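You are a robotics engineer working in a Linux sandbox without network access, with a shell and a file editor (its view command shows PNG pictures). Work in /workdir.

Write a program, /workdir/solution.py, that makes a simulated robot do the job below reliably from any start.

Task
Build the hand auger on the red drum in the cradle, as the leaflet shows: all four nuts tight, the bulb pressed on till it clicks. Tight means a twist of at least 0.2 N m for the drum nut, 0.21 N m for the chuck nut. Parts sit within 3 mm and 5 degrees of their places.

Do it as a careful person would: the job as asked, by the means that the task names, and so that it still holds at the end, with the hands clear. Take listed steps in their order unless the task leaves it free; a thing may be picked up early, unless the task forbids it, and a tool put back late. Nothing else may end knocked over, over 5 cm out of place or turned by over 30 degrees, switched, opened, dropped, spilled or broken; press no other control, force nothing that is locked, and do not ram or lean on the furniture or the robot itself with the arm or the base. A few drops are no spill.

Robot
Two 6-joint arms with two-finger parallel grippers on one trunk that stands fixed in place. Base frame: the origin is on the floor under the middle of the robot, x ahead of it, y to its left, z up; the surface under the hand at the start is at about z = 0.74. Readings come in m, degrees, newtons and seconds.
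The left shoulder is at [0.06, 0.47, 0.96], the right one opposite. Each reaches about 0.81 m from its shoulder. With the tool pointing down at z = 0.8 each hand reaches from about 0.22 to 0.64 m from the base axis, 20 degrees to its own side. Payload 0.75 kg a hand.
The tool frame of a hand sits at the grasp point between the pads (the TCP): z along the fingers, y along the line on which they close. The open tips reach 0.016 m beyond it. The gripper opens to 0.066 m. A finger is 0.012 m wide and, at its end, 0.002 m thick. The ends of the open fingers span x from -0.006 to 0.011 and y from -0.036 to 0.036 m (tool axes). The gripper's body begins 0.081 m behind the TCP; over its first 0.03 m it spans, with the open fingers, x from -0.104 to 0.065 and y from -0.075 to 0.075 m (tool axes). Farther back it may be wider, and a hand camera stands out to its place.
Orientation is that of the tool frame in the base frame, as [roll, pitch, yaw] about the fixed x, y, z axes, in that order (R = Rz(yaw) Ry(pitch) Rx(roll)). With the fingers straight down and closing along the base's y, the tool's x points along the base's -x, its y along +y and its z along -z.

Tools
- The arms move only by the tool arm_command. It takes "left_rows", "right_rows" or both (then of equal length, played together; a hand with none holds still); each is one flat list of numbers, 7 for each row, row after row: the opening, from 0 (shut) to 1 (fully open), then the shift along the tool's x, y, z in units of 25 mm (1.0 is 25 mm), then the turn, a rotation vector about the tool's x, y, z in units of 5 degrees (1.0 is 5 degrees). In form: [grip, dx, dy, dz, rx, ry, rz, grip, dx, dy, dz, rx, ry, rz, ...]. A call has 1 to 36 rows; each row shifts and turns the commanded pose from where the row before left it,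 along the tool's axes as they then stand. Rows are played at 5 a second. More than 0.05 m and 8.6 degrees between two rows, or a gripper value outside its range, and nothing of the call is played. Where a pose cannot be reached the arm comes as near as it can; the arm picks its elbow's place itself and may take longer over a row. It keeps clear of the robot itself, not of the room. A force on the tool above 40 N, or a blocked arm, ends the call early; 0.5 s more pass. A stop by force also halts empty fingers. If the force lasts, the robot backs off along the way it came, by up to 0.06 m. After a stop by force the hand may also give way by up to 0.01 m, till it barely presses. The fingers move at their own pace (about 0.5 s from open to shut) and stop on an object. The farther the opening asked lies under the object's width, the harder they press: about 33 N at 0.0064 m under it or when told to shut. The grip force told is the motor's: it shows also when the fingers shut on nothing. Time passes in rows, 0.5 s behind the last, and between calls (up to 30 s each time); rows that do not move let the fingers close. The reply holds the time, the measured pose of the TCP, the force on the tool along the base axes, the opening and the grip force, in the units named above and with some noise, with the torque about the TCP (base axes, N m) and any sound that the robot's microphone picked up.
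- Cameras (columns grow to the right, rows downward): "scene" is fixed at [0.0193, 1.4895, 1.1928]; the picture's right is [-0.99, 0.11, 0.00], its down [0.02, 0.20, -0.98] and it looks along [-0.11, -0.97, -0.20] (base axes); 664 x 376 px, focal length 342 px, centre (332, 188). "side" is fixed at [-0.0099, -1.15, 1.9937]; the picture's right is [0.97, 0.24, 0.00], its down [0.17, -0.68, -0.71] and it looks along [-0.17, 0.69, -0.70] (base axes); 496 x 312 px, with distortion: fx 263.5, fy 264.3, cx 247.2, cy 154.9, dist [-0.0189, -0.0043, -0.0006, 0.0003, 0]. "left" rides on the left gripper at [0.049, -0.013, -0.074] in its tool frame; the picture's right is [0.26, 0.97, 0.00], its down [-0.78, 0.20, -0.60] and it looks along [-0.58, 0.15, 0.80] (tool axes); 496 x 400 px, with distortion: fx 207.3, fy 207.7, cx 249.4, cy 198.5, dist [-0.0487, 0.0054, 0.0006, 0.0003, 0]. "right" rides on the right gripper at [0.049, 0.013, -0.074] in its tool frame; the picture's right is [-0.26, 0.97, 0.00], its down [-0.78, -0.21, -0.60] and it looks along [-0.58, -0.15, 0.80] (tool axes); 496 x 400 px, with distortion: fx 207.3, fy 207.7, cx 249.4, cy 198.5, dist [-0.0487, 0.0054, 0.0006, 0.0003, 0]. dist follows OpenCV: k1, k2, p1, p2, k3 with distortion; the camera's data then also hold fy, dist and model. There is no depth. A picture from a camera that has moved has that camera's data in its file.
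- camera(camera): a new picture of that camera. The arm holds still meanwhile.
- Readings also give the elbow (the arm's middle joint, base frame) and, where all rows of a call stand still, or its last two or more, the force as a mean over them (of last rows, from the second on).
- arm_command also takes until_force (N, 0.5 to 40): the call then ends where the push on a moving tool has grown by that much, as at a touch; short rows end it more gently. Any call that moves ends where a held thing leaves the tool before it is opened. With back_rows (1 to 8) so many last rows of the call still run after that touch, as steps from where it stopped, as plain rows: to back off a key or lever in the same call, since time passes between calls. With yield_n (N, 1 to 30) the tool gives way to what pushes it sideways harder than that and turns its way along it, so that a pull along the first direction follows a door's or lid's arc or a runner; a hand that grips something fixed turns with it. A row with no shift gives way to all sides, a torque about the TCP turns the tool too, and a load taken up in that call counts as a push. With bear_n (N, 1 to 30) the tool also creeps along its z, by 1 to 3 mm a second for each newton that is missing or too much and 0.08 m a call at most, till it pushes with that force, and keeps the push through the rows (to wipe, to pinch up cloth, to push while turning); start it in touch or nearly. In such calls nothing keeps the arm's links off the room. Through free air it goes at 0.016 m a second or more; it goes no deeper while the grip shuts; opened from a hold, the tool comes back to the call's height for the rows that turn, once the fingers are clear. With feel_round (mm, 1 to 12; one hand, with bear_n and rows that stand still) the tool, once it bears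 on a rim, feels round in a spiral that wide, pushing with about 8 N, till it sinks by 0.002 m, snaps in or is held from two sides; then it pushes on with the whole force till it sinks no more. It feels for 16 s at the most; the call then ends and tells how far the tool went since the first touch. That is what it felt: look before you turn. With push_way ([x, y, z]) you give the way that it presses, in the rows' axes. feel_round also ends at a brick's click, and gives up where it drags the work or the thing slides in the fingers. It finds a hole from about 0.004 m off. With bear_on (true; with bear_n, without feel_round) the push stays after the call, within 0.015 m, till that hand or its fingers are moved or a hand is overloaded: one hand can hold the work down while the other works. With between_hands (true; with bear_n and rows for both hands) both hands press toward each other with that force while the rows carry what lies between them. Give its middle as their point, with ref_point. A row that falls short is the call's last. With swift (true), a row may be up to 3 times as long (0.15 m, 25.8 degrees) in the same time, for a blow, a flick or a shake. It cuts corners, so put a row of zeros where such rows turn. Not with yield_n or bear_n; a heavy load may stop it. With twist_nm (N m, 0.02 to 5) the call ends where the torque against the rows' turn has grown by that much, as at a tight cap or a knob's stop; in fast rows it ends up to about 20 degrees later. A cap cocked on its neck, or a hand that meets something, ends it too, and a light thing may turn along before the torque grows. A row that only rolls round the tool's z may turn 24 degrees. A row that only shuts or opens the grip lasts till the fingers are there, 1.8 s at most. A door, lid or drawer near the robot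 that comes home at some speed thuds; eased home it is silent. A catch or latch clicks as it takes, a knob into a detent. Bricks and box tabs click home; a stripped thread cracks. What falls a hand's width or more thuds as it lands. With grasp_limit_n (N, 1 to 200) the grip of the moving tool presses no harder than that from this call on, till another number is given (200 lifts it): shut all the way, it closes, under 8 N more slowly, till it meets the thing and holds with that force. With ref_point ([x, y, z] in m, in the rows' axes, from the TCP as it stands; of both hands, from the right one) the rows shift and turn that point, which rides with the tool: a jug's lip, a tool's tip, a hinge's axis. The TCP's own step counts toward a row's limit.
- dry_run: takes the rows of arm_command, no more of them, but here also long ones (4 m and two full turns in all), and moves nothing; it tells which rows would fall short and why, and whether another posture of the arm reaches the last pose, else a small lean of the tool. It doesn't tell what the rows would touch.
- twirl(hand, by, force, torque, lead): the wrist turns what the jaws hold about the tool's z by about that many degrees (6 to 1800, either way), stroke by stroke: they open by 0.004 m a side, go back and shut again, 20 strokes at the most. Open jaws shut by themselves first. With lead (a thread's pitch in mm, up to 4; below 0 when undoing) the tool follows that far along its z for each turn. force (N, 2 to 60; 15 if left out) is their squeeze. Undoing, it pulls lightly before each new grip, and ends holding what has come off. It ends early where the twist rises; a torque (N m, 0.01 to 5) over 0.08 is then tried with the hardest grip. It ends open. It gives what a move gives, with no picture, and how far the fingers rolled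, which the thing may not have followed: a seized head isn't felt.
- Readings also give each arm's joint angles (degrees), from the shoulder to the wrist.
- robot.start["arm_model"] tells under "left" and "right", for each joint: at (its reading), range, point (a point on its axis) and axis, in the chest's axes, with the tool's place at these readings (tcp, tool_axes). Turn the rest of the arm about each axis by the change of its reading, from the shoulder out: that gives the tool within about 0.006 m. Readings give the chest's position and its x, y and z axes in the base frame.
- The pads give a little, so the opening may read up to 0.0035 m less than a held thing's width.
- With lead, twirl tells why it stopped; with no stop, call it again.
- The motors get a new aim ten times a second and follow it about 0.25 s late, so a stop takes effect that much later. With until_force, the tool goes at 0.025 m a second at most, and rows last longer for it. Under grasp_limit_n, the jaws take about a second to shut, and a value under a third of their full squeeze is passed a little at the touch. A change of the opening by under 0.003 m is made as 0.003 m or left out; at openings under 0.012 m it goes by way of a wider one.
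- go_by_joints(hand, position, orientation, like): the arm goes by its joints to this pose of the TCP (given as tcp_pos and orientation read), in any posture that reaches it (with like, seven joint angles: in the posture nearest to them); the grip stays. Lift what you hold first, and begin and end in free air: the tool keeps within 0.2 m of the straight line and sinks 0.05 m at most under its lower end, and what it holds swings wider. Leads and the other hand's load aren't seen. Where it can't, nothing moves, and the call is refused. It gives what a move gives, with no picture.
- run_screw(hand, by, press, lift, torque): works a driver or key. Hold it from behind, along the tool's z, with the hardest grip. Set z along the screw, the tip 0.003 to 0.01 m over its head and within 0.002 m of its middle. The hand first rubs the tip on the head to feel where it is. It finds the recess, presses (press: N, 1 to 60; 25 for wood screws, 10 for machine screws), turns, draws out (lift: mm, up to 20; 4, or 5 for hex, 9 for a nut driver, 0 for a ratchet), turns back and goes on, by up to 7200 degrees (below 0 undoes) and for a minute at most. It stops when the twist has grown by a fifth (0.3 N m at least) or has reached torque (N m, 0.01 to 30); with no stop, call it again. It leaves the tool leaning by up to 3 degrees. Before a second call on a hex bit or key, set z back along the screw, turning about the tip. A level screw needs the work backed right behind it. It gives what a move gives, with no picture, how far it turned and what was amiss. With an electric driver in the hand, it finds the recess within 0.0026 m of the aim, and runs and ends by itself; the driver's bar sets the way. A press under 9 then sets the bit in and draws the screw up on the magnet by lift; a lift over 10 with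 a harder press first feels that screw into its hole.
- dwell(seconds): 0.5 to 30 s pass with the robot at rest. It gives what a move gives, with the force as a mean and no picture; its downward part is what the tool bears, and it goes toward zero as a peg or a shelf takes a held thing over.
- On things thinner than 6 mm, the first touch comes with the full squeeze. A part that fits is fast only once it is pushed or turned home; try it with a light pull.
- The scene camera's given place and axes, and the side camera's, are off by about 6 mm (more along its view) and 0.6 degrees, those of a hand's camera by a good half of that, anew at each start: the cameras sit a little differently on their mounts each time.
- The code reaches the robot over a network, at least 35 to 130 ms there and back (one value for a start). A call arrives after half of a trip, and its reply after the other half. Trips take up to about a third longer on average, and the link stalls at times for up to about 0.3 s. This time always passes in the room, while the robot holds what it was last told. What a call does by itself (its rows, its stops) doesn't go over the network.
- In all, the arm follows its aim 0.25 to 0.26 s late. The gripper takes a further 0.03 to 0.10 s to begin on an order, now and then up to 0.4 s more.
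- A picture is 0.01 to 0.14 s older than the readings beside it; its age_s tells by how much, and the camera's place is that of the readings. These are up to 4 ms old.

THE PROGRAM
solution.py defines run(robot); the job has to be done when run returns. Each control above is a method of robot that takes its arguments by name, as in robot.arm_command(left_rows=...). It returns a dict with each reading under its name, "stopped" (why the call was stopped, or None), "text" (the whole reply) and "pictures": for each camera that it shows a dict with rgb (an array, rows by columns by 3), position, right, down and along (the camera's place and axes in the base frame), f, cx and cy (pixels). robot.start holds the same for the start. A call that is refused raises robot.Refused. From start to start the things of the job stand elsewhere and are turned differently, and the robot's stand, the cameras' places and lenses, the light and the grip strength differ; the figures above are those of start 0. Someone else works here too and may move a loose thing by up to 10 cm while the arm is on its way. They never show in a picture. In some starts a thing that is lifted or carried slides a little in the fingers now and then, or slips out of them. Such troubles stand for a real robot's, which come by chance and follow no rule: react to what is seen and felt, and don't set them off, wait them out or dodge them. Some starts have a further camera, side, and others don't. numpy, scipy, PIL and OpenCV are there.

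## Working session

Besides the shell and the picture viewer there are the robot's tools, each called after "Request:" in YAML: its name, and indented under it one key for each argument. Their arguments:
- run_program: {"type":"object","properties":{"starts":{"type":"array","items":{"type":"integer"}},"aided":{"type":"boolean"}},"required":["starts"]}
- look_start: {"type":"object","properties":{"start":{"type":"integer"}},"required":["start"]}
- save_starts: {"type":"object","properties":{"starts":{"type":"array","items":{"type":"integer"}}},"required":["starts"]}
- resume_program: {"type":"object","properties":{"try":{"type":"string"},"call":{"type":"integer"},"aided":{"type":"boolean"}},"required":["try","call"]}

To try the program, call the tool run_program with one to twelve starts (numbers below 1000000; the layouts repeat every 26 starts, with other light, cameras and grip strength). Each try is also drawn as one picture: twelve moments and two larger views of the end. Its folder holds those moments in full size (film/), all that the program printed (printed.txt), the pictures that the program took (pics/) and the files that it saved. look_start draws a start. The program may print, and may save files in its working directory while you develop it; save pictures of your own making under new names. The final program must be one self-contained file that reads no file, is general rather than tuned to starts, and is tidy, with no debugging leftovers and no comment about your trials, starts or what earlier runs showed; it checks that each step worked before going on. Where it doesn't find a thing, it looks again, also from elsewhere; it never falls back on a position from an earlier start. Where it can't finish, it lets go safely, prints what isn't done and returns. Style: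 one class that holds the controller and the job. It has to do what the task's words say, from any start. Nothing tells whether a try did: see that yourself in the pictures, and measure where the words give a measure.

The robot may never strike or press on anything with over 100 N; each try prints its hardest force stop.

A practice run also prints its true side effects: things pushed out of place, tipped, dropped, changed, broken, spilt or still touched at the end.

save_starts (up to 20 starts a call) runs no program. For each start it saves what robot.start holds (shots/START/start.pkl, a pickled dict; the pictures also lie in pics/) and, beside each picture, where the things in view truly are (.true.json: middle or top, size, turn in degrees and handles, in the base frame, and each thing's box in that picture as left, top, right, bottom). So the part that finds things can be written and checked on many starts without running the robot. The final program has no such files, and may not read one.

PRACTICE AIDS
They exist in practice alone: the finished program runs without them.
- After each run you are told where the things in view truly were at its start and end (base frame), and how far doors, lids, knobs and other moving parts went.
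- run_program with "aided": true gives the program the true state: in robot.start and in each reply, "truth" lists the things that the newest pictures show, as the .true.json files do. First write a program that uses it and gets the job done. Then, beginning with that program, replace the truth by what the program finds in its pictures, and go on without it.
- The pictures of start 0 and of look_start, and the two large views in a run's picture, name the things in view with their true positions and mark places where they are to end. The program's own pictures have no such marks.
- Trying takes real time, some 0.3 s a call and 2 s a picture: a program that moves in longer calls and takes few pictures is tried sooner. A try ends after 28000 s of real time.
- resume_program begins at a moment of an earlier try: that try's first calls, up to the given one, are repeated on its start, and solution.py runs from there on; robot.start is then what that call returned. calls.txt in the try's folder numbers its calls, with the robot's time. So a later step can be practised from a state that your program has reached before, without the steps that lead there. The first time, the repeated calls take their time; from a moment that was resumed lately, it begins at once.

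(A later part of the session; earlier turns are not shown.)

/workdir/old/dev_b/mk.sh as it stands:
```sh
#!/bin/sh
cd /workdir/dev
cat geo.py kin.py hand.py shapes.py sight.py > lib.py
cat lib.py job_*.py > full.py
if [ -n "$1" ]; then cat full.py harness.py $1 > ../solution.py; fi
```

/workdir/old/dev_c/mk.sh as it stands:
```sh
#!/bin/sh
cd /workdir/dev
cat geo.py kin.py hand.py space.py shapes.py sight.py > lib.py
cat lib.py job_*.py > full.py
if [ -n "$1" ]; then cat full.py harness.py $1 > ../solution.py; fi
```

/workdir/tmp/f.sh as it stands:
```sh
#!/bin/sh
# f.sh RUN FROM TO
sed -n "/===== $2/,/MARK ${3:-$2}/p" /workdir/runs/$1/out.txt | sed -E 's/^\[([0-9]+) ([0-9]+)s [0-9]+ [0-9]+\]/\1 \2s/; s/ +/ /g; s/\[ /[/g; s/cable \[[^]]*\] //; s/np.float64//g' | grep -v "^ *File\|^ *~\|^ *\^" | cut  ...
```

```bash
cd /workdir/tmp; sh f.sh 050_start62 02 02 170 | head -32; cat lg.py | head -20
```

```text
108 211s ===== 02seat_coil coil
112 250s find coil moved [-0. 0. 3.] 0.57 e[-3. 5. -0.]
112 250s plan coil [577. 148. 740.] left cost 2.41 hold 0 tilt 55 az 25 direct
114 255s confirm True [-1.4 -1. 0. ] [0.77] e[-4. 4. -0.]
116 257s confirm True [-1.3 -0.7 -0.5] [0.71 0.92] e[-5. 3. -1.]
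120 261s grasp 0.8 0.87 open 0.0055 33.3 lean [0.9 -1. ] e[-5. 4. 2.]
 [121] stopped: stopped in row 4 (left hand): the held thing left the tool; the commanded pose is now the measured o
121 263s TROUBLE the coil slipped out of the fingers ['seat_coil', 'present', 'bring', 'bring', 'travel', 'follow', 'drive', 'play']
121 263s recover [None, None]
149 297s locate 12 coil 0.62 e[-2. 6. -3.] | cover 0.88 e[-0. 0. 0.] | nut 0.83 e[1. 1. -2.] | nut 0.83 e[1. 1. -1.] | nut 0.76 e[3. 3. 1.] | ring 0.68 e[2. 3. -1.] | gri
154 335s find coil moved False 0.56 e[-3. 5. 1.]
154 335s plan coil [577. 149. 741.] left cost 2.41 hold 0 tilt 55 az 25 direct
156 340s confirm True [-1.8 -1.4 -0.4] [0.79] e[-5. 4. 1.]
158 342s confirm True [0.3 -0.3 -1. ] [0.67 0.93] e[-5. 4. -0.]
163 347s grasp 0.6 0.89 open 0.0055 33.1 lean [0.8 -0.9] e[-5. 4. 3.]
 [164] stopped: stopped in row 5 (left hand): the arm was blocked; the commanded pose is now the measured one
 [165] stopped: stopped in row 12 (left hand): the force on the tool passed its limit at 40 N (the readings are from
 [166] stopped: stopped in row 5 (left hand): the force on the tool passed its limit at 40 N (the readings are from 
 [167] stopped: stopped in row 9 (left hand): the arm was blocked; the commanded pose is now the measured one
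167 356s TROUBLE the arm does not get where it should ['seat_coil', 'present', 'bring', 'bring', 'travel']
167 356s recover ['coil', None]
169 358s grasp 0.5 0.91 open 0.0055 32.9 lean [-1.2 -0.3] e[-8. 2. 5.] tilt4
169 358s bring az 25 q [-47. 41. 63. 58. 65. -94.] turned 0
173 365s lower [0.4 -0.5 0.9] -> [-1.2 0.1 -10.4] foot z -60.3 F [2.3, -3.8, 1.0]
181 380s find coil moved [10. 7. 1.] 0.57 e[-3. 6. 0.]
181 380s plan coil [586. 154. 740.] left cost 2.41 hold 0 tilt 56 az 25 direct
183 385s confirm True [-1.3 -1.4 -0.2] [0.64] e[-4. 4. 0.]
185 386s confirm True [-1.8 -0.7 -1. ] [0.7 0.94] e[-6. 3. -1.]
190 392s grasp 0.8 0.91 open 0.0055 33.0 lean [-0. -1.] e[-5. 4. 1.]
 [191] stopped: stopped in row 5 (left hand): the arm was blocked; the commanded pose is now the measured one
 [192] stopped: stopped in row 25 (left hand): the force on the tool passed its limit at 40 N (the readings are from
 [193] stopped: stopped in row 5 (left hand): the force on the tool passed its limit at 40 N (the readings are from 
import pickle, sys
L=pickle.load(open(f'/workdir/runs/{sys.argv[1]}/log.pkl','rb'))
for e in L:
    if int(sys.argv[2])<=e['n']<=int(sys.argv[3]):
        r=e['r']; kw=e['kw']
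        if e['name']=='camera': print(e['n'],'camera',kw['camera']); continue
        a='right' if 'right_rows' in kw else 'left'
        print(e['n'],a[0],len(kw[a+'_rows'])//7,*[r.get(a+k) for k in ('_tcp_pos','_orientation','_force','_ft_torque','_opening','_joint angles')],(r['stopped'] or '')[:20])
```

```bash
cd /workdir; ls; ls dev old tmp | head -150; wc -l dev/*.py; cat dev/mk.sh
```

```text
dev
old
pics
runs
shots
solution.py
start0
tmp
dev:
__pycache__
base.py
dbg.py
e1.py
e10.py
e11.py
e12.py
e13.py
e14.py
e15.py
e16.py
e2.py
e3.py
e4.py
e5.py
e6.py
e7.py
e8.py
e9.py
full.py
geo.py
hand.py
harness.py
harness_old.py
job_0.py
job_1.py
job_2.py
job_3.py
job_4.py
job_5.py
kin.py
lib.py
mk.sh
scan.py
shapefit.py
shapes.py
sight.py
space.py
t1.py

old:
dev_a
dev_b
dev_c
dev_d
dev_e
dev_f
dev_g
dev_h

tmp:
A.npy
a.png
a.py
a1.py
a2.py
a3.py
a4.py
a5.py
all.txt
b.png
bv.py
bv2.py
cand0.pkl
cand1.pkl
cand10.pkl
cand11.pkl
cand12.pkl
cand13.pkl
cand14.pkl
cand15.pkl
cand16.pkl
cand17.pkl
cand18.pkl
cand19.pkl
cand2.pkl
cand20.pkl
cand21.pkl
cand22.pkl
cand23.pkl
cand24.pkl
cand25.pkl
cand3.pkl
cand4.pkl
cand5.pkl
cand6.pkl
cand7.pkl
cand8.pkl
cand9.pkl
cr.py
cr2.py
crop.py
crops.py
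d1.py
d2.py
d3.py
d4.py
dbg1.py
dbg2.py
ditems.pkl
ditems2.pkl
e.py
e_1.py
e_2.py
e_3.py
e_4.py
e_5.py
e_6.py
e_7.py
e_8.py
ed.py
f.sh
f1.py
f2.py
f3.py
f4.py
fa.txt
far.py
fb.txt
feas.py
feas2.py
fl.py
fs.py
fs2.py
g.py
g1.py
g2.py
g3.py
g4.py
g5.py
gm.py
gm2.py
gm3.py
gm4.py
hg.py
id.py
j1.py
j2.py
jd.pkl
jq.py
k.py
lay.py
lg.py
loc.py
locall.sh
m.py
m0.png
m1.png
m1.txt
    74 dev/base.py
    34 dev/dbg.py
    27 dev/e1.py
    17 dev/e10.py
    18 dev/e11.py
     8 dev/e12.py
    26 dev/e13.py
    54 dev/e14.py
     2 dev/e15.py
    24 dev/e16.py
    18 dev/e2.py
    16 dev/e3.py
    15 dev/e4.py
    20 dev/e5.py
    29 dev/e6.py
     9 dev/e7.py
    21 dev/e8.py
    20 dev/e9.py
  2146 dev/full.py
   316 dev/geo.py
   100 dev/hand.py
   123 dev/harness.py
   211 dev/harness_old.py
   342 dev/job_0.py
   255 dev/job_1.py
   270 dev/job_2.py
   172 dev/job_3.py
   114 dev/job_4.py
    73 dev/job_5.py
    85 dev/kin.py
   920 dev/lib.py
   231 dev/scan.py
    45 dev/shapefit.py
   124 dev/shapes.py
    29 dev/sight.py
    35 dev/space.py
    59 dev/t1.py
  6082 total
#!/bin/sh
cd /workdir/dev
cat geo.py kin.py hand.py space.py shapes.py sight.py scan.py > lib.py
cat lib.py job_*.py > full.py
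if [ -n "$1" ]; then cat full.py harness.py $1 > ../solution.py; fi
```

```bash
cd /workdir; cp -r dev old/dev_i; cat dev/geo.py dev/kin.py
```

```text
from itertools import product
from types import SimpleNamespace as Bag

import cv2
import numpy as np
from scipy.ndimage import distance_transform_edt, map_coordinates
from scipy.optimize import least_squares
from scipy.spatial import ConvexHull
from scipy.spatial.transform import Rotation

MM = 0.001
UP = np.array([0.0, 0.0, 1.0])


# ---------------------------------------------------------------- frames

def unit(v):
    return v / np.maximum(np.linalg.norm(v, axis=-1, keepdims=True), 1e-12)


def turn(axis, degrees):
    """Rotation matrix about the x, y or z axis."""
    c, s = np.cos(np.radians(degrees)), np.sin(np.radians(degrees))
    if axis == 'x':
        return np.array([[1, 0, 0], [0, c, -s], [0, s, c]])
    if axis == 'y':
        return np.array([[c, 0, s], [0, 1, 0], [-s, 0, c]])
    return np.array([[c, -s, 0], [s, c, 0], [0, 0, 1]])


def spin(vector):
    """Rotation matrix of a rotation vector in degrees."""
    return cv2.Rodrigues(np.radians(np.asarray(vector, float)))[0]


def spin_of(rotation):
    return np.degrees(Rotation.from_matrix(rotation).as_rotvec())


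def righting(direction):
    """The least rotation that takes a direction straight up."""
    axis = np.cross(direction, UP)
    return spin(unit(axis) * np.degrees(np.arctan2(np.linalg.norm(axis), direction[2])))


def pose(position=(0, 0, 0), rotation=np.eye(3)):
    matrix = np.zeros(rotation.shape[:-2] + (4, 4))
    matrix[..., :3, :3], matrix[..., :3, 3], matrix[..., 3, 3] = rotation, position, 1
    return matrix


def inverse(matrix):
    return pose(-matrix[:3, :3].T @ matrix[:3, 3], matrix[:3, :3].T)


def carry(matrix, points):
    return np.asarray(points) @ matrix[:3, :3].T + matrix[:3, 3]


def nudged(matrix, change):
    """A pose shifted (m) and turned (degrees) about its own origin, along the outer axes."""
    return pose(matrix[:3, 3] + change[:3], spin(change[3:6]) @ matrix[:3, :3])


def wrap(degrees, period=360):
    return (degrees + period / 2) % period - period / 2


def heading(v):
    return np.degrees(np.arctan2(v[1], v[0]))


def polar(radius, degrees, z=0.0):
    return np.array([radius * np.cos(np.radians(degrees)), radius * np.sin(np.radians(degrees)), z])


# ---------------------------------------------------------------- solids

def lathe(outline, at=(0, 0, 0)):
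    """A solid of revolution about z from a closed (radius, height) outline in mm."""
    return Bag(outline=np.array(outline, float) * MM, at=np.array(at, float) * MM)


def hull(corners):
    """A convex solid from its corners in mm."""
    points = np.array(corners, float) * MM
    convex = ConvexHull(points)
    edges = []
    for face, (simplex, neighbours) in enumerate(zip(convex.simplices, convex.neighbors)):
        for k, other in enumerate(neighbours):
            if other > face and convex.equations[face, :3] @ convex.equations[other, :3] < 0.995:
                edges.append((*points[np.delete(simplex, k)], convex.equations[face, :3], convex.equations[other, :3]))
    return Bag(outline=None, planes=np.unique(convex.equations.round(7), axis=0), edges=np.array(edges), points=points)


def wire(*lines):
    """Bare straight edges between corners in mm, which hide nothing."""
    return Bag(outline=None, planes=None, lines=np.array(lines, float) * MM)


def placed(shape, place):
    """The solids of an upright shape, moved to a place."""
    return [hull(carry(place, solid.points) / MM) if solid.outline is None else Bag(outline=solid.outline, at=carry(place, solid.at))
            for solid in shape]


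def cast(shape, origin, rays):
    """Distance along each unit ray to the first surface of a shape (a list of solids)."""
    nearest = np.full(len(rays), np.inf)
    with np.errstate(all='ignore'):
        for solid in shape:
            if solid.outline is None and solid.planes is None:
                continue
            if solid.outline is None:
                slope = rays @ solid.planes[:, :3].T
                t = -(solid.planes[:, :3] @ origin + solid.planes[:, 3]) / slope
                enter, leave = np.where(slope < 0, t, 0).max(1), np.where(slope >= 0, t, np.inf).min(1)
                nearest = np.minimum(nearest, np.where((enter < leave) & (enter > 0), enter, np.inf))
                continue
            o = origin - solid.at
            a, b, c = (rays[:, :2] ** 2).sum(1), rays[:, :2] @ o[:2], o[:2] @ o[:2]
            for (r0, z0), (r1, z1) in zip(solid.outline, np.roll(solid.outline, -1, 0)):
                if z0 == z1:
                    t = (z0 - o[2]) / rays[:, 2]
                    square = a * t * t + 2 * b * t + c
                    hits = [(t, (square - r0 * r0) * (square - r1 * r1) <= 0)]
                elif r0 or r1:
                    k = (r1 - r0) / (z1 - z0)
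                    u, v = k * rays[:, 2], r0 + k * (o[2] - z0)
                    root = np.sqrt((b - u * v) ** 2 - (a - u * u) * (c - v * v))
                    both = [(u * v - b + s * root) / (a - u * u) for s in (-1, 1)]
                    hits = [(t, (o[2] + t * rays[:, 2] - z0) * (o[2] + t * rays[:, 2] - z1) <= 0) for t in both]
                else:
                    continue
                for t, valid in hits:
                    nearest = np.where(valid & (t > 0) & (t < nearest), t, nearest)
    return nearest


def edge_points(shape, eye, spacing):
    """Points and tangents on the creases and limbs of a shape as it is seen from the eye; a soft crease has a short tangent."""
    points, tangents = [], []

    def line(a, b):
        count = int(np.linalg.norm(np.cross(b - a, unit(a - eye))) / spacing + 0.5)
        if count:
            points.append(a + np.outer((np.arange(count) + 0.5) / count, b - a))
            tangents.append(np.tile(unit(b - a), (count, 1)))

    for solid in shape:
        if solid.outline is None and solid.planes is None:
            for a, b in solid.lines:
                line(a, b)
            continue
        if solid.outline is None:
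            for a, b, one, two in solid.edges:
                facing = one @ (eye - a), two @ (eye - a)
                if max(facing) > 0 and (min(facing) < 0 or one @ two < 0.6):
                    line(a, b)
            continue
        o = eye - solid.at
        sides = unit(np.roll(solid.outline, -1, 0) - solid.outline)
        for (r0, z0), (r1, z1), bend in zip(solid.outline, np.roll(solid.outline, -1, 0), (sides * np.roll(sides, 1, 0)).sum(1)):
            if r0:
                angles = np.linspace(0, 2 * np.pi, max(10, int(2 * np.pi * r0 / spacing)), endpoint=False)
                ring = np.c_[np.cos(angles), np.sin(angles), 0 * angles]
                points.append(solid.at + r0 * ring + z0 * UP)
                tangents.append(np.cross(UP, ring) * (1 if bend < 0.85 else 0.1))
            if z1 > z0 and (r0 or r1):
                cosine = (r0 + (r1 - r0) / (z1 - z0) * (o[2] - z0)) / max(np.hypot(o[0], o[1]), 1e-9)
                for side in (-1, 1) if abs(cosine) < 1 else ():
                    angle = heading(o) + side * np.degrees(np.arccos(cosine))
                    line(solid.at + polar(r0, angle, z0), solid.at + polar(r1, angle, z1))
    return np.vstack(points), np.vstack(tangents)


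# ---------------------------------------------------------------- pictures

def make_view(picture):
    """A picture with its lens and its camera's pose as read."""
    rotation = Rotation.from_matrix(np.array([picture['right'], picture['down'], picture['along']]).T).as_matrix()
    return Bag(rgb=np.asarray(picture['rgb']).astype(np.float32), pose=pose(picture['position'], rotation),
               focal=np.array([picture['f'], picture.get('fy', picture['f'])]),
               centre=np.array([picture['cx'], picture['cy']]), dist=np.array(picture.get('dist', np.zeros(5)), float))


def distort(view, xy):
    k1, k2, p1, p2, k3 = view.dist
    x, y = xy[..., 0], xy[..., 1]
    r = np.minimum(x * x + y * y, 4)
    scale = 1 + r * (k1 + r * (k2 + r * k3))
    return np.stack([x * scale + 2 * p1 * x * y + p2 * (r + 2 * x * x), y * scale + 2 * p2 * x * y + p1 * (r + 2 * y * y)], -1)


def project(view, points):
    """Pixels of points that are given in the camera's frame."""
    return distort(view, points[..., :2] / np.maximum(points[..., 2:], 1e-4)) * view.focal + view.centre - 0.5


def rays_of(view, pixels):
    wanted = (np.asarray(pixels, float) + 0.5 - view.centre) / view.focal
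    xy = wanted
    for _ in range(6):
        xy = xy + wanted - distort(view, xy)
    return unit(np.concatenate([xy, np.ones_like(xy[..., :1])], -1))


def sample(image, pixels):
    flat = np.asarray(pixels, np.float32).reshape(len(pixels), -1, 2)
    values = cv2.remap(image, flat, None, cv2.INTER_LINEAR, borderMode=cv2.BORDER_REPLICATE)
    return values.reshape(pixels.shape[:-1] + image.shape[2:])


def depth_of(things, rays):
    """Distance to the nearest of some (shape, pose in the camera's frame) along each ray."""
    depth = np.full(len(rays), np.inf)
    for shape, place in things:
        depth = np.minimum(depth, cast(shape, inverse(place)[:3, 3], rays @ place[:3, :3]))
    return depth


def contour(view, shape, place, screens=(), step=2.5):
    """The visible edges of a shape at a pose in the camera's frame; screens may hide some of them."""
    eye = inverse(place)[:3, 3]
    local, tangents = edge_points(shape, eye, step * np.linalg.norm(eye) / view.focal[0])
    points = carry(place, local)
    pixels = project(view, points)
    along = project(view, carry(place, local + 1e-4 * tangents)) - pixels
    normals = unit(along[:, ::-1] * [1, -1])
    reach = np.linalg.norm(points, axis=1)
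    keep = (points[:, 2] > 0.01) & (pixels > 4).all(1) & (pixels < np.array(view.rgb.shape[1::-1]) - 5).all(1)
    local, pixels, normals, reach = local[keep], pixels[keep], normals[keep], reach[keep]
    sharp = np.linalg.norm(tangents[keep], axis=1) > 0.5
    offsets = np.array([-0.1, 0.1, -1.5, 1.5])
    rays = rays_of(view, pixels + offsets[:, None, None] * normals).reshape(-1, 3)
    own = depth_of([(shape, place)], rays).reshape(4, -1) - reach
    other = depth_of(screens, rays).reshape(4, -1) - reach
    slack = 0.004 * reach + 0.3 * MM
    keep = (own[:2].max(0) > -slack) & (other.min(0) > -3 * MM)
    side = np.isinf(own[1]).astype(int) - np.isinf(own[0])
    inner = (side == 0) & np.isfinite(own).any(0)
    keep &= ~inner | np.isfinite(own).all(0) & sharp
    normals = normals * np.where(side < 0, -1, 1)[:, None]
    return Bag(local=local[keep], pixels=pixels[keep], normals=normals[keep], outer=~inner[keep])


def edge_strength(view, pixels, normals, reach):
    """Colour slope across each edge point, every half pixel within reach of it."""
    steps = np.arange(-reach - 1, reach + 1.01, 0.5)
    line = pixels[:, None] + steps[:, None] * normals[:, None]
    aside = normals[:, None, ::-1] * [1, -1]
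    colours = sum(sample(view.rgb, line + k * aside) for k in (-0.9, 0, 0.9)) / 3
    slope = (colours[:, 4:] + colours[:, 3:-1] - colours[:, 1:-3] - colours[:, :-4]) / 3
    return steps[2:-2], np.linalg.norm(slope, axis=2)


def match_edges(view, edges, reach):
    """For each edge point the offset to the picture's likeliest edge, and how much to trust it."""
    steps, strength = edge_strength(view, edges.pixels, edges.normals, np.ceil(reach) + 1)
    left, middle, right = strength[:, :-2], strength[:, 1:-1], strength[:, 2:]
    score = ((middle >= left) & (middle > right)) * middle / (middle + 25) * np.exp(-(steps[1:-1] / reach) ** 2)
    rows, best = np.arange(len(score)), score.argmax(1)
    a, b, c = left[rows, best], middle[rows, best], right[rows, best]
    offset = steps[1:-1][best] + 0.25 * (a - c) / np.minimum(a - 2 * b + c, -1e-6)
    trust = (score[rows, best] > 0) * np.clip((b - 4) / 12, 0, 1)
    return np.where(trust > 0, offset, 0), trust


def fit(layout, spread, reaches=(5, 3, 2, 1.5, 1.5), start=None):
    """Fits parameters so that modelled edges meet those in the pictures.

    layout(x) lists (view, shape, pose in the camera's frame, screens); spread is each parameter's prior deviation from zero.
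    """
    spread = np.array(spread, float)
    x = np.zeros(len(spread)) if start is None else np.array(start, float)
    result = Bag(x=x, score=0.0, scores=[0.0] * len(layout(x)), covariance=np.diag(spread ** 2))
    for reach in reaches:
        items = layout(x)
        varied = [layout(x + 0.01 * spread * e) for e in np.eye(len(x))]
        slopes, offsets, weights, scores = [], [], [], []
        for k, (view, shape, place, screens) in enumerate(items):
            edges = contour(view, shape, place, screens)
            if len(edges.local) < 3:
                scores.append(0.0)
                continue
            offset, trust = match_edges(view, edges, reach)
            moved = np.array([project(view, carry(other[k][2], edges.local)) for other in varied])
            slopes.append(((moved - edges.pixels) * edges.normals).sum(2).T / 0.01)
            offsets.append(offset)
            weights.append(trust * np.where(edges.outer, 1.0, 0.4))
            scores.append(np.average(trust * (abs(offset) < 1), weights=np.where(edges.outer, 1.0, 0.2)))
        if not slopes:
            return result
        slope, offset, weight = np.vstack(slopes), np.concatenate(offsets), np.concatenate(weights)
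        step = np.zeros(len(x))
        for scale in np.array([1, 0.6, 0.4, 0.3, 0.3]) * reach:
            w = weight / (1 + ((offset - slope @ step) / scale) ** 2) ** 2
            normal = slope.T @ (slope * w[:, None]) + np.eye(len(x))
            step = np.linalg.solve(normal, slope.T @ (w * offset) - x / spread)
        x = x + step * spread
        result = Bag(x=x, score=float(np.mean(scores)), scores=scores, covariance=np.linalg.inv(normal) * np.outer(spread, spread))
    return result


def best_shift(view, edges, reach):
    """The shift in the picture, within reach, that lays the edge points best on edges."""
    smooth = cv2.GaussianBlur(view.rgb, (0, 0), 1.0)
    dx, dy = (cv2.copyMakeBorder(cv2.Sobel(smooth, -1, k, 1 - k, scale=1 / 8), *[reach + 1] * 4, cv2.BORDER_CONSTANT) for k in (1, 0))
    total = np.zeros((2 * reach + 1,) * 2)
    for (u, v), (nx, ny), outer in zip(edges.pixels.round().astype(int) + 1, edges.normals, edges.outer):
        window = slice(v, v + 2 * reach + 1), slice(u, u + 2 * reach + 1)
        across = np.linalg.norm(dx[window] * nx + dy[window] * ny, axis=2)
        along = np.linalg.norm(dx[window] * ny - dy[window] * nx, axis=2)
        total += (1.0 if outer else 0.4) * np.maximum(across - along, 0) / (across + 8)
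    v, u = np.unravel_index(total.argmax(), total.shape)
    return np.array([u, v]) - reach, total.max() / max(np.where(edges.outer, 1.0, 0.4).sum(), 1)


# ---------------------------------------------------------------- the arms

UPPER_ARM, FOREARM, HAND = np.array([0.0595, 0.0, 0.3]), 0.3, 0.1997
LOWEST = np.array([-105, -50, 16, -170, 8, -172.0])
HIGHEST = np.array([105, 69, 145, 170, 123, 172.0])
STIFFNESS = np.array([1.9, 1.9, 3.3, 0.7, 1.1, 0.4])
FRICTION = np.array([0.28, 2.2, 1.6, 0.1, 0.24, 0.05])
LIMB_WEIGHTS, SHOULDER_TORQUE = (19.6, 10.5, 2.9), 10.2
IDLE_TORQUE = np.array([0, -0.6, -0.1, 0, 0, 0])
SAG = np.array([0, 2.3, 0.7, 1.0, -1.0, 0])
ONSET = np.array([0.05, 0.03, 0.2, 0.3, 0.3, 0.3])
DOWN = np.diag([-1.0, 1.0, -1.0])
OPENING = 0.066


def chain(arm, q):
    """The elbow, the wrist, the six joint axes and the tool's pose at some joint angles."""
    waist = turn('z', q[0])
    elbow = arm.shoulder + waist @ turn('y', q[1]) @ UPPER_ARM
    forearm = waist @ turn('y', q[1] + q[2]) @ turn('z', q[3])
    wrist = elbow + FOREARM * forearm[:, 2]
    tool = forearm @ turn('y', q[4]) @ turn('z', q[5])
    axes = np.array([UP, waist[:, 1], waist[:, 1], forearm[:, 2], forearm[:, 1], tool[:, 2]])
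    return elbow, wrist, axes, pose(wrist + HAND * tool[:, 2], tool)


def forward(arm, q):
    return chain(arm, q)[3]


def jacobian(arm, q, point=(0, 0, 0)):
    """Shift (m) of a point of the tool and turn (degrees) of the tool for a degree of each joint."""
    elbow, wrist, axes, tool = chain(arm, q)
    levers = carry(tool, point) - np.array([arm.shoulder, arm.shoulder, elbow, wrist, wrist, wrist])
    return np.vstack([np.radians(np.cross(axes, levers)).T, axes.T])


def backward(arm, tool):
    """Joint angles for a tool pose, or for each in a list; they are not numbers where the arm is too short."""
    x, y, z = (tool[..., :3, 3] - HAND * tool[..., :3, 2] - arm.shoulder).T
    upper, kink = np.linalg.norm(UPPER_ARM), np.arctan2(UPPER_ARM[0], UPPER_ARM[2])
    cosine = (x * x + y * y + z * z - upper ** 2 - FOREARM ** 2) / (2 * upper * FOREARM)
    bend, waist = np.arccos(np.where(abs(cosine) < 1, cosine, np.nan)), np.arctan2(y, x)
    lean = np.arctan2(np.hypot(x, y), z) - np.arctan2(FOREARM * np.sin(bend), upper + FOREARM * cosine)
    c, s, axes = np.cos(waist), np.sin(waist), tool[..., :3, :3].T
    out, aside = c * axes[:, 0] + s * axes[:, 1], c * axes[:, 1] - s * axes[:, 0]
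    c, s = np.cos(lean + bend), np.sin(lean + bend)
    under, along = c * out - s * axes[:, 2], s * out + c * axes[:, 2]
    return np.degrees([waist, lean - kink, bend + kink, np.arctan2(aside[2], under[2]), np.arccos(np.clip(along[2], -1, 1)),
                       np.arctan2(along[1], -along[0])]).T


def shoulder_torque(q, weight):
    """What the shoulder bears (N m) with a weight in the fingers."""
    lean, dip, roll, bend = np.radians([q[..., 1], q[..., 1] + q[..., 2], q[..., 3], q[..., 4]])
    levers = (UPPER_ARM[2] * np.sin(lean) + UPPER_ARM[0] * np.cos(lean), FOREARM * np.sin(dip),
              HAND * (np.cos(dip) * np.sin(bend) * np.cos(roll) + np.sin(dip) * np.cos(bend)))
    return sum((limb + weight) * lever for limb, lever in zip(LIMB_WEIGHTS, levers))


def strain(q, weight=0.0, push=0.0):
    """How badly an arm does fine work with a weight or a push: stretched, with a straight wrist or near a joint's end."""
    cost = np.maximum(45 - q[..., 2], 0) / 15 + np.maximum(27 - q[..., 2], 0) / 4 + (weight + push) * np.maximum(60 - q[..., 2], 0) / 40
    cost = cost + np.maximum(30 - q[..., 4], 0) / 10 + abs(q[..., 3]) / 120
    cost = cost + np.maximum(abs(q) - HIGHEST + 12, 0)[..., 3:].sum(-1) / 6
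    overload = np.maximum(shoulder_torque(q, weight) - SHOULDER_TORQUE, 0) * (weight > 0)
    return np.where(((LOWEST < q) & (q < HIGHEST)).all(-1) & (overload < 1.8), cost + 4 * overload, np.inf)


def attitude(azimuth, tilt, roll=0.0):
    """A tool that points down, leant by tilt so that its fingers point toward the azimuth, then rolled."""
    return turn('z', azimuth) @ turn('y', -tilt) @ DOWN @ turn('z', roll)


def between(a, b, share):
    change = spin_of(b[:3, :3] @ a[:3, :3].T)
    return nudged(a, share * np.r_[b[:3, 3] - a[:3, 3], change])


def apart(a, b):
    """Distance (m) and angle (degrees) between two poses."""
    cosine = (np.trace(a[:3, :3].T @ b[:3, :3]) - 1) / 2
    return np.linalg.norm(a[:3, 3] - b[:3, 3]), np.degrees(np.arccos(np.clip(cosine, -1, 1)))
```

```bash
cd /workdir; cat dev/hand.py dev/space.py dev/shapes.py dev/sight.py
```

```text
# ---------------------------------------------------------------- the gripper

FINGERS = [[hull([(x, side * y, z) for x, y, z in [(-3.1, 0, 16), (6.65, 0, 16), (-3.1, 1.9, 16), (6.65, 1.9, 16),
                                                    (-27, 6.6, -50), (22, 6.6, -50), (-27, 31, -50), (20, 31, -50)]]),
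            hull([(x, side * y, z) for x, z in [(12, -24), (27, -33), (32, -42), (30, -51), (24, -75), (-22, -75), (-27, -50)]
                  for y in (1.6 - z / 10, 34)])] for side in (1, -1)]
FINGER_EDGES = [[wire([(-3.75, side * 0.13, 14.2), (-19, side * 4.4, -28)], [(-0.7, 0, 16), (4.2, 0, 16)],
                      [(7.2, side * 3.2, 13.1), (11.7, side * 13.1, -9.2)])] for side in (1, -1)]


def box_points(x, y, z, spacing):
    """Points (m) on the faces of a box whose spans are given in mm."""
    lines = [np.linspace(low, high, int(np.ceil(abs(high - low) / spacing)) + 1) for low, high in (x, y, z)]
    points = np.stack(np.meshgrid(*lines), -1).reshape(-1, 3)
    return points[((points == points.min(0)) | (points == points.max(0))).any(1)] * MM


def finger_points():
    depths = [-75, -50, -33, -20, 16]
    bounds = [(-22, -27, -21, -16.1, -3.1), (24, 32, 27, 13.9, 6.7), (9, 6.6, 4.9, 3.6, 0), (34, 34, 25, 17.9, 1.9)]
    slices = []
    for z in (16, 12, 8, 3, -2, -8, -14, -20, -27, -34, -42, -50, -62, -75):
        x0, x1, y0, y1 = (np.interp(z, depths, bound) for bound in bounds)
        slices.append(box_points((x0, x1), (y0, y1), (z, z), 6 if z > -25 else 11))
    return np.vstack(slices)


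FINGER_POINTS = finger_points()
BODY_POINTS = {side: np.vstack([box_points(*spans, 12) for spans in [
    ((-15, 33), (-75, 75), (-105, -75)), ((-40, 25), (-25, 25), (-225, -105)),
    ((-110, -40), (-21, 21), (-140, -85)), ((42, 66), (-24 * side, 0), (-92, -69))]]) for side in (1, -1)}
FOREARM_RADIUS = 0.042
HAND_BALLS = np.array([(0, 0, 0, 35), (0, 0, -45, 60), (0, 0, -90, 80), (-80, 0, -110, 45), (0, 0, -150, 50), (0, 0, -210, 50)]) * MM
PAD, NIP, TIP = np.array([[1, 0, 7], [3, 0, 12.5], [6.65, 0, 16]]) * MM
FLANK = np.array([0.4, 11.6, -6]) * MM


def hand_points(side, opening):
    finger = FINGER_POINTS + [0, opening / 2, 0]
    return np.vstack([finger, finger * [1, -1, 1], BODY_POINTS[side]])


def finger_places(mount, opening):
    """The poses of the two fingers in the hand camera's frame."""
    return [inverse(mount) @ pose([0, side * opening / 2, 0]) for side in (1, -1)]


def fit_mount(views, mount):
    """The hand camera's true pose on the tool, from pictures of the fingers at several openings, the widest first."""
    def moved(x):
        return nudged(mount, np.r_[x[:3] * MM, x[3:]])

    def layout(x):
        return [(view, shape, place, ()) for view in views
                for shape, place in zip(FINGER_EDGES, finger_places(moved(x), view.opening))]

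    wide, narrow = (cv2.GaussianBlur(view.rgb, (0, 0), 1) + 1 for view in views[:2])
    gain = np.median((narrow / wide).reshape(-1, 3), axis=0)
    change = np.minimum(4 * np.linalg.norm(narrow / gain - wide, axis=2), 100).astype(np.float32)
    tip, seen = np.array([0.002, 0, 0.016]), []
    for view, shape, place, _ in layout(np.zeros(6))[2:4]:
        shift = best_shift(Bag(rgb=cv2.merge([change] * 3)), contour(view, shape, place), 16)[0]
        seen.append(project(view, carry(place, tip)) + shift)
    spread = np.array([3, 3, 3, 0.2, 0.2, 0.2])
    rough = least_squares(lambda x: np.r_[(np.array([project(view, carry(place, tip)) for view, _, place, _ in layout(x)[2:4]])
                                           - seen).ravel(), x / spread], np.zeros(6)).x
    found = fit(layout, 2 * spread, (3, 2, 1.5, 1.2), rough)
    return moved(found.x), found.score


def hand_at(place, point, azimuth, tilt):
    """The tool's pose that has a point of the tool at a place."""
    rotation = attitude(azimuth, tilt)
    return pose(place - rotation @ point, rotation)


def nip_of(tilt):
    """The point of a leaning tool that is level with its tips and upright under the middle of what they pinch."""
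    return TIP + (5.1 - 0.135 * tilt) * MM * turn('y', tilt) @ [-1, 0, 0]


def pinch_at(top, azimuth, tilt, lean):
    """The tool's pose that has its tips at the top of a drum nut's rim; leant sideways, it pinches the rim across its corners."""
    middle, sink = 4.7 * MM, 12.2 * MM * abs(np.tan(np.radians(lean)))
    return pose(top - UP * middle, turn('z', azimuth) @ turn('x', lean)) @ hand_at(UP * (middle - sink), nip_of(tilt), 0, tilt)


def flank_span(lean):
    """How far a leaning finger's flank reaches to either side."""
    return sorted(np.sign(lean) * min(0.67 / np.cos(np.radians(lean)), 1) * np.array([-0.011, 0.015]))


def flank_at(place, facing, lean, side):
    """The tool's pose that has a finger's outer flank upright at a place, seen from an azimuth, and leant along it."""
    normal, along = unit(np.array([0, side, 0.441])), unit(np.array([0, -0.441 * side, 1]))
    inward, down = -polar(1, facing), turn('z', facing) @ turn('x', -lean) @ -UP
    rotation = np.c_[inward, down, np.cross(inward, down)] @ np.c_[normal, along, np.cross(normal, along)].T
    return pose(place - rotation @ (FLANK * [1, side, 1]), rotation)


# ---------------------------------------------------------------- room

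GRID_STEP, FAR = 0.004, 0.07
GRID = [np.arange(low, high, GRID_STEP, dtype=np.float32) for low, high in ((0.1, 0.86), (-0.7, 0.7), (0.736, 1.06))]
TABLE = 0.740


def bare_space():
    """Distances, up to FAR, from the robot's stand."""
    return np.repeat(np.minimum(np.maximum(GRID[0][:, None, None] - 0.165, GRID[2] - 0.9), FAR), len(GRID[1]), 1)


def stamp(space, posts):
    """Puts upright cylinders (x, y, radius, foot, top) into a grid of distances."""
    for x, y, radius, foot, top in posts:
        spans = (x - radius, x + radius), (y - radius, y + radius), (foot, top)
        box = tuple(slice(*np.searchsorted(line, (low - FAR, high + FAR))) for line, (low, high) in zip(GRID, spans))
        xs, ys, zs = (line[part] for line, part in zip(GRID, box))
        radial, upright = np.hypot(xs[:, None, None] - x, ys[:, None] - y) - radius, np.maximum(zs - top, foot - zs)
        np.minimum(space[box], np.maximum(radial.astype(np.float32), upright.astype(np.float32)), out=space[box])
    return space


def gaps(space, points):
    """How far each point is from what stands on the table."""
    cells = (points.reshape(-1, 3) - [line[0] for line in GRID]) / GRID_STEP
    return map_coordinates(space, cells.T, order=1, mode='nearest').reshape(points.shape[:-1])


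def clearance(space, places, points):
    """How far some points stay from everything, the table included, at each of some places."""
    points = points @ places[:, :3, :3].transpose(0, 2, 1) + places[:, None, :3, 3]
    return np.minimum(gaps(space, points), points[..., 2] - TABLE).min(1)


# ---------------------------------------------------------------- the parts (mm, from the middle of each one's foot)

RIM, STUD_CIRCLE, HOVER, MARGIN = 0.803, 82.0, 0.04, 0.012
NUT_SEAT, STUD_TOP, COLLAR, SHOULDER, NECK_TOP, CABLE_TOP = 0.0043, 0.0193, 0.0547, 0.1105, 0.1259, 0.177
LUGS, HANDLE, CABLE_SLACK = (0, 120, 240), -111, {'cover': 0.6 * MM, 'collet': 0.25 * MM}
TILTS, AZIMUTHS = np.arange(-45, 141, 5), np.arange(0, 360, 5)
ATTITUDES = np.array([[attitude(azimuth, tilt) for azimuth in AZIMUTHS] for tilt in TILTS])
USUAL = np.tile(((TILTS >= 10) & (TILTS <= 70))[:, None], (2, 1, 1))


def lug(azimuth, low, high):
    outline = [(65.6, 11.7), (65.6, -11.7)] + [polar(9.7, angle)[:2] + [STUD_CIRCLE, 0] for angle in (-90, -45, 0, 45, 90)]
    return hull([turn('z', azimuth) @ [x, y, z] for x, y in outline for z in (low, high)])


def hold(height, width, pad=PAD, aside=0, out=0):
    """A way to grip a part: across a width, with a point of the pads at a height on its axis, aside from that or out along x.

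    It lists the tool's poses in the part's frame, by tilt and azimuth.
    """
    points = np.array([polar(aside, azimuth + 90, height) + [out, 0, 0] for azimuth in AZIMUTHS]) * MM
    return Bag(tools=pose(points - ATTITUDES @ pad, ATTITUDES), width=width * MM, pad=pad, aside=aside)


def misses(points, posts):
    radial = np.hypot(points[:, :1] - posts[:, 0], points[:, 1:2] - posts[:, 1]) - posts[:, 2]
    return np.maximum(radial, np.maximum(points[:, 2:] - posts[:, 4], posts[:, 3] - points[:, 2:])).min() > 0.003


def kind(name, shape, posts, holds=(), tilt=35, period=0, weight=0.0, least=0.45):
    """A kind of part.

    Posts are upright cylinders (x, y, radius, foot, top) that hold it, for keeping clear. It is built in with the first of its
    holds, best with the hand at that tilt; the others get it out of tight places. It looks the same after a turn by its period.
    A close look must rate it at least so well.
    """
    posts = np.array(posts, float) * MM
    for way in holds:
        body = np.vstack([hand_points(1, way.width + MARGIN), BODY_POINTS[-1][-60:]])
        way.weight = weight
        way.clear = np.array([[bool(way.aside) or misses(carry(tool, body), posts) for tool in row[:None if period == 360 else 1]]
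                              for row in way.tools])
    return Bag(name=name, shape=shape, posts=posts, holds=holds, width=holds and holds[0].width, tilt=tilt, period=period,
               weight=weight, least=least, bulk=posts[0, 2] + 0.02 * (period == 360))


def around(radius, low, high):
    return [(*polar(STUD_CIRCLE, azimuth)[:2], radius, low, high) for azimuth in LUGS]


DRUM = kind('drum',
            [lathe([(0, -18.5), (66.9, -18.5), (66.9, 0), (64.7, 0), (64.7, -16.5), (0, -16.5)])]
            + [lug(azimuth, -5.5, 0) for azimuth in LUGS]
            + [lathe([(0, 0), (2.65, 0), (2.65, 18.6), (1.95, 19.3), (0, 19.3)], polar(STUD_CIRCLE, azimuth)) for azimuth in LUGS],
            [(0, 0, 67, -19, 0), (0, 0, 57, -63, -19)] + around(11, -6, 0) + around(3, 0, 19.5)
            + [(x, y, 22, -63, -19) for x in (-37, 37) for y in (-37, 37)]
            + [(x, y, 19, -63, -54) for x in (-26, 0, 26) for y in (-62, 62)], period=120)
COIL = kind('coil',
            [lathe([(38.6, 0), (59.4, 0), (61.2, 1.7), (61.2, 28.6), (59.4, 30.3), (38.6, 30.3)]),
             lathe([(0, 58), (2.6, 58), (2.6, 196), (0, 196)])],
            [(0, 0, 64, 0, 31), (0, 0, 40, 30, 42), (0, 0, 20, 30, 54), (0, 0, 3.2, 0, 196)],
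            [hold(175, 5.2)], tilt=25, weight=5.2, least=0.38)
CABLE = COIL.shape[1:]
COVER = kind('cover',
             [lathe([(0, 0), (67, 0), (67, 15.3), (18.5, 50.3), (18.5, 54.7), (12.1, 54.7), (12.1, 110.5), (9.6, 110.5),
                     (9.6, 125.9), (4, 125.9), (4, 90), (0, 90)])]
             + [lug(azimuth, 0, 4.3) for azimuth in LUGS]
             + [lathe([(0, 4.3), (3.4, 4.3), (3.4, 4.31), (0, 4.31)], polar(STUD_CIRCLE, azimuth)) for azimuth in LUGS],
             [(0, 0, radius, 0, 15.3 + 0.72 * (68.5 - radius)) for radius in (67, 64, 61, 57, 53, 48, 43, 37, 31, 24)]
             + [(0, 0, 18.5, 0, 55), (0, 0, 12.1, 0, 111), (0, 0, 9.6, 0, 126)] + around(10, 0, 4.5),
             [hold(97, 24.2)], tilt=45, period=120, weight=1.0)
RING = kind('ring', [lathe([(12.7, 0), (21, 0), (21, 8.3), (12.7, 8.3)])], [(0, 0, 21, 0, 8.5)],
            [hold(6.5, 42, NIP), hold(7, 8.3, NIP, 16.8), hold(7, 8.3, NIP, -16.8)], tilt=45)
GRIP = kind('grip',
            [lathe([(12.9, 0), (19.1, 0), (19.1, 45), (12.9, 45)]),
             hull([(x, side * y, z) for x, low, high in ((16.5, 11.6, 42.4), (114.5, 0, 25.7)) for side in (1, -1)
                   for y, z in ((11.3, low + 1.5), (11.3, high - 1.5), (9.8, low), (9.8, high))])],
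            [(0, 0, 19.3, 0, 45.5)] + [(x, 0, 13, 13 - 0.13 * x, 46 - 0.16 * x) for x in range(26, 110, 10)],
            [hold(28, 38.2), hold(25, 22.6, out=55), hold(18, 22.6, out=95)], tilt=42, period=360, weight=0.8)
COLLET = kind('collet', [lathe([(3.2, 0), (7.9, 0), (7.9, 9.3), (6.4, 14), (3.2, 14)])], [(0, 0, 8, 0, 14)],
              [hold(7, 15.8, NIP)], tilt=40)
NUT = kind('nut', [lathe([(3.2, 0), (6.4, 0), (6.4, 5.7), (11.6, 5.7), (12.45, 6.5), (12.45, 14.1), (11.6, 15), (3.2, 15)])],
           [(0, 0, 12.5, 5.7, 15), (0, 0, 6.5, 0, 6)], [hold(13, 24.9, NIP)])
CHUCK = kind('chuck', [lathe([(3.8, 0), (15.1, 0), (16, 0.9), (16, 28.8), (8.9, 35.9), (3.8, 35.9)])],
             [(0, 0, 16, 0, 31), (0, 0, 12, 0, 36)], [hold(19, 32), hold(25, 32, NIP)], tilt=40, least=0.3)
BULB = kind('bulb', [lathe([(0, 0), (6.7, 0), (6.7, 12.7), (5.3, 12.7), (9, 22), (11.5, 30), (10.4, 38), (5.4, 45.1), (0, 45.1)])],
            [(0, 0, 12, 20, 47), (0, 0, 7, 0, 20)], [hold(30, 23), hold(32, 23, NIP)], tilt=40, least=0.33)


def upright(place):
    return place[2, 2] > 0.95


def post_points(posts):
    return np.array([[x, y, 0] + polar(radius, angle, z) for x, y, radius, foot, top in posts for angle in range(0, 360, 20)
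                     for z in np.linspace(foot, top, 2 + int((top - foot) / 0.02))])


def posts_of(kind, place):
    """The posts that hold a part at a place."""
    if upright(place):
        middles = carry(place, kind.posts[:, :3] * [1, 1, 0])
        return np.c_[middles[:, :2], kind.posts[:, 2], kind.posts[:, 3:] + place[2, 3]]
    points = carry(place, post_points(kind.posts))
    middle = points[:, :2].mean(0)
    return np.array([[*middle, np.linalg.norm(points[:, :2] - middle, axis=1).max(), TABLE, points[:, 2].max()]])


def step(kind, seat, low, entry, level=0.0):
    """A part's seat in the drum's frame, and the level at which it meets the first tight place.

    It is let go between its seat and low above that, and comes in with its foot at entry.
    """
    return Bag(kind=kind, seat=seat, low=low, high=entry - seat[2, 3], level=level)


STEPS = [step(COIL, pose(-UP * 0.019), 0, 0.036), step(COVER, pose(), 0, 0.195),
         *[step(NUT, pose(polar(STUD_CIRCLE * MM, azimuth, NUT_SEAT)), 0.007, 0.04) for azimuth in LUGS],
         step(RING, pose(UP * COLLAR), 0.035, 0.192, NECK_TOP),
         step(GRIP, pose(UP * (COLLAR + 0.0083), turn('z', HANDLE)), 0.02, 0.192, NECK_TOP),
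         step(COLLET, pose(UP * NECK_TOP), 0, 0.192, CABLE_TOP), step(CHUCK, pose(UP * SHOULDER), 0.008, 0.192, CABLE_TOP - 0.03),
         step(BULB, pose(UP * (CABLE_TOP - 0.0085)), 0, 0.196)]


def aimed(view, place, shift):
    """A pose swung about the camera so that it moves by some pixels in the picture."""
    middle = place[:3, 3]
    axis = np.cross(unit(middle), rays_of(view, project(view, middle) + shift))
    return pose(rotation=spin(np.degrees(axis))) @ place


def edge_score(view, edges):
    if edges.outer.sum() < 8:
        return 0.0
    offset, trust = match_edges(view, edges, 2)
    return (trust * (abs(offset) < 1.5))[edges.outer].mean()


def sight(view, shape, place, reach, yaws=(0,)):
    """A large thing's pose in the camera's frame, from a guess that may be off by reach pixels and by one of some yaws."""
    edges = contour(view, shape, place, view.screens, 5)
    if len(edges.local) < 20:
        return Bag(score=0.0)
    place = aimed(view, place, best_shift(view, edges, reach)[0])
    spread = [0.01, 0.01, 0.015, 4, 4, 4]
    for reaches in ((6, 4), (4, 3, 2, 1.5, 1.5)):
        turned = [place @ pose(rotation=turn('z', yaw)) for yaw in yaws]
        place = max(turned, key=lambda guess: edge_score(view, contour(view, shape, guess, view.screens, 4)))
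        found = fit(lambda x: [(view, shape, nudged(place, x), view.screens)], spread, reaches)
        found.place = place = nudged(place, found.x)
    return found
```

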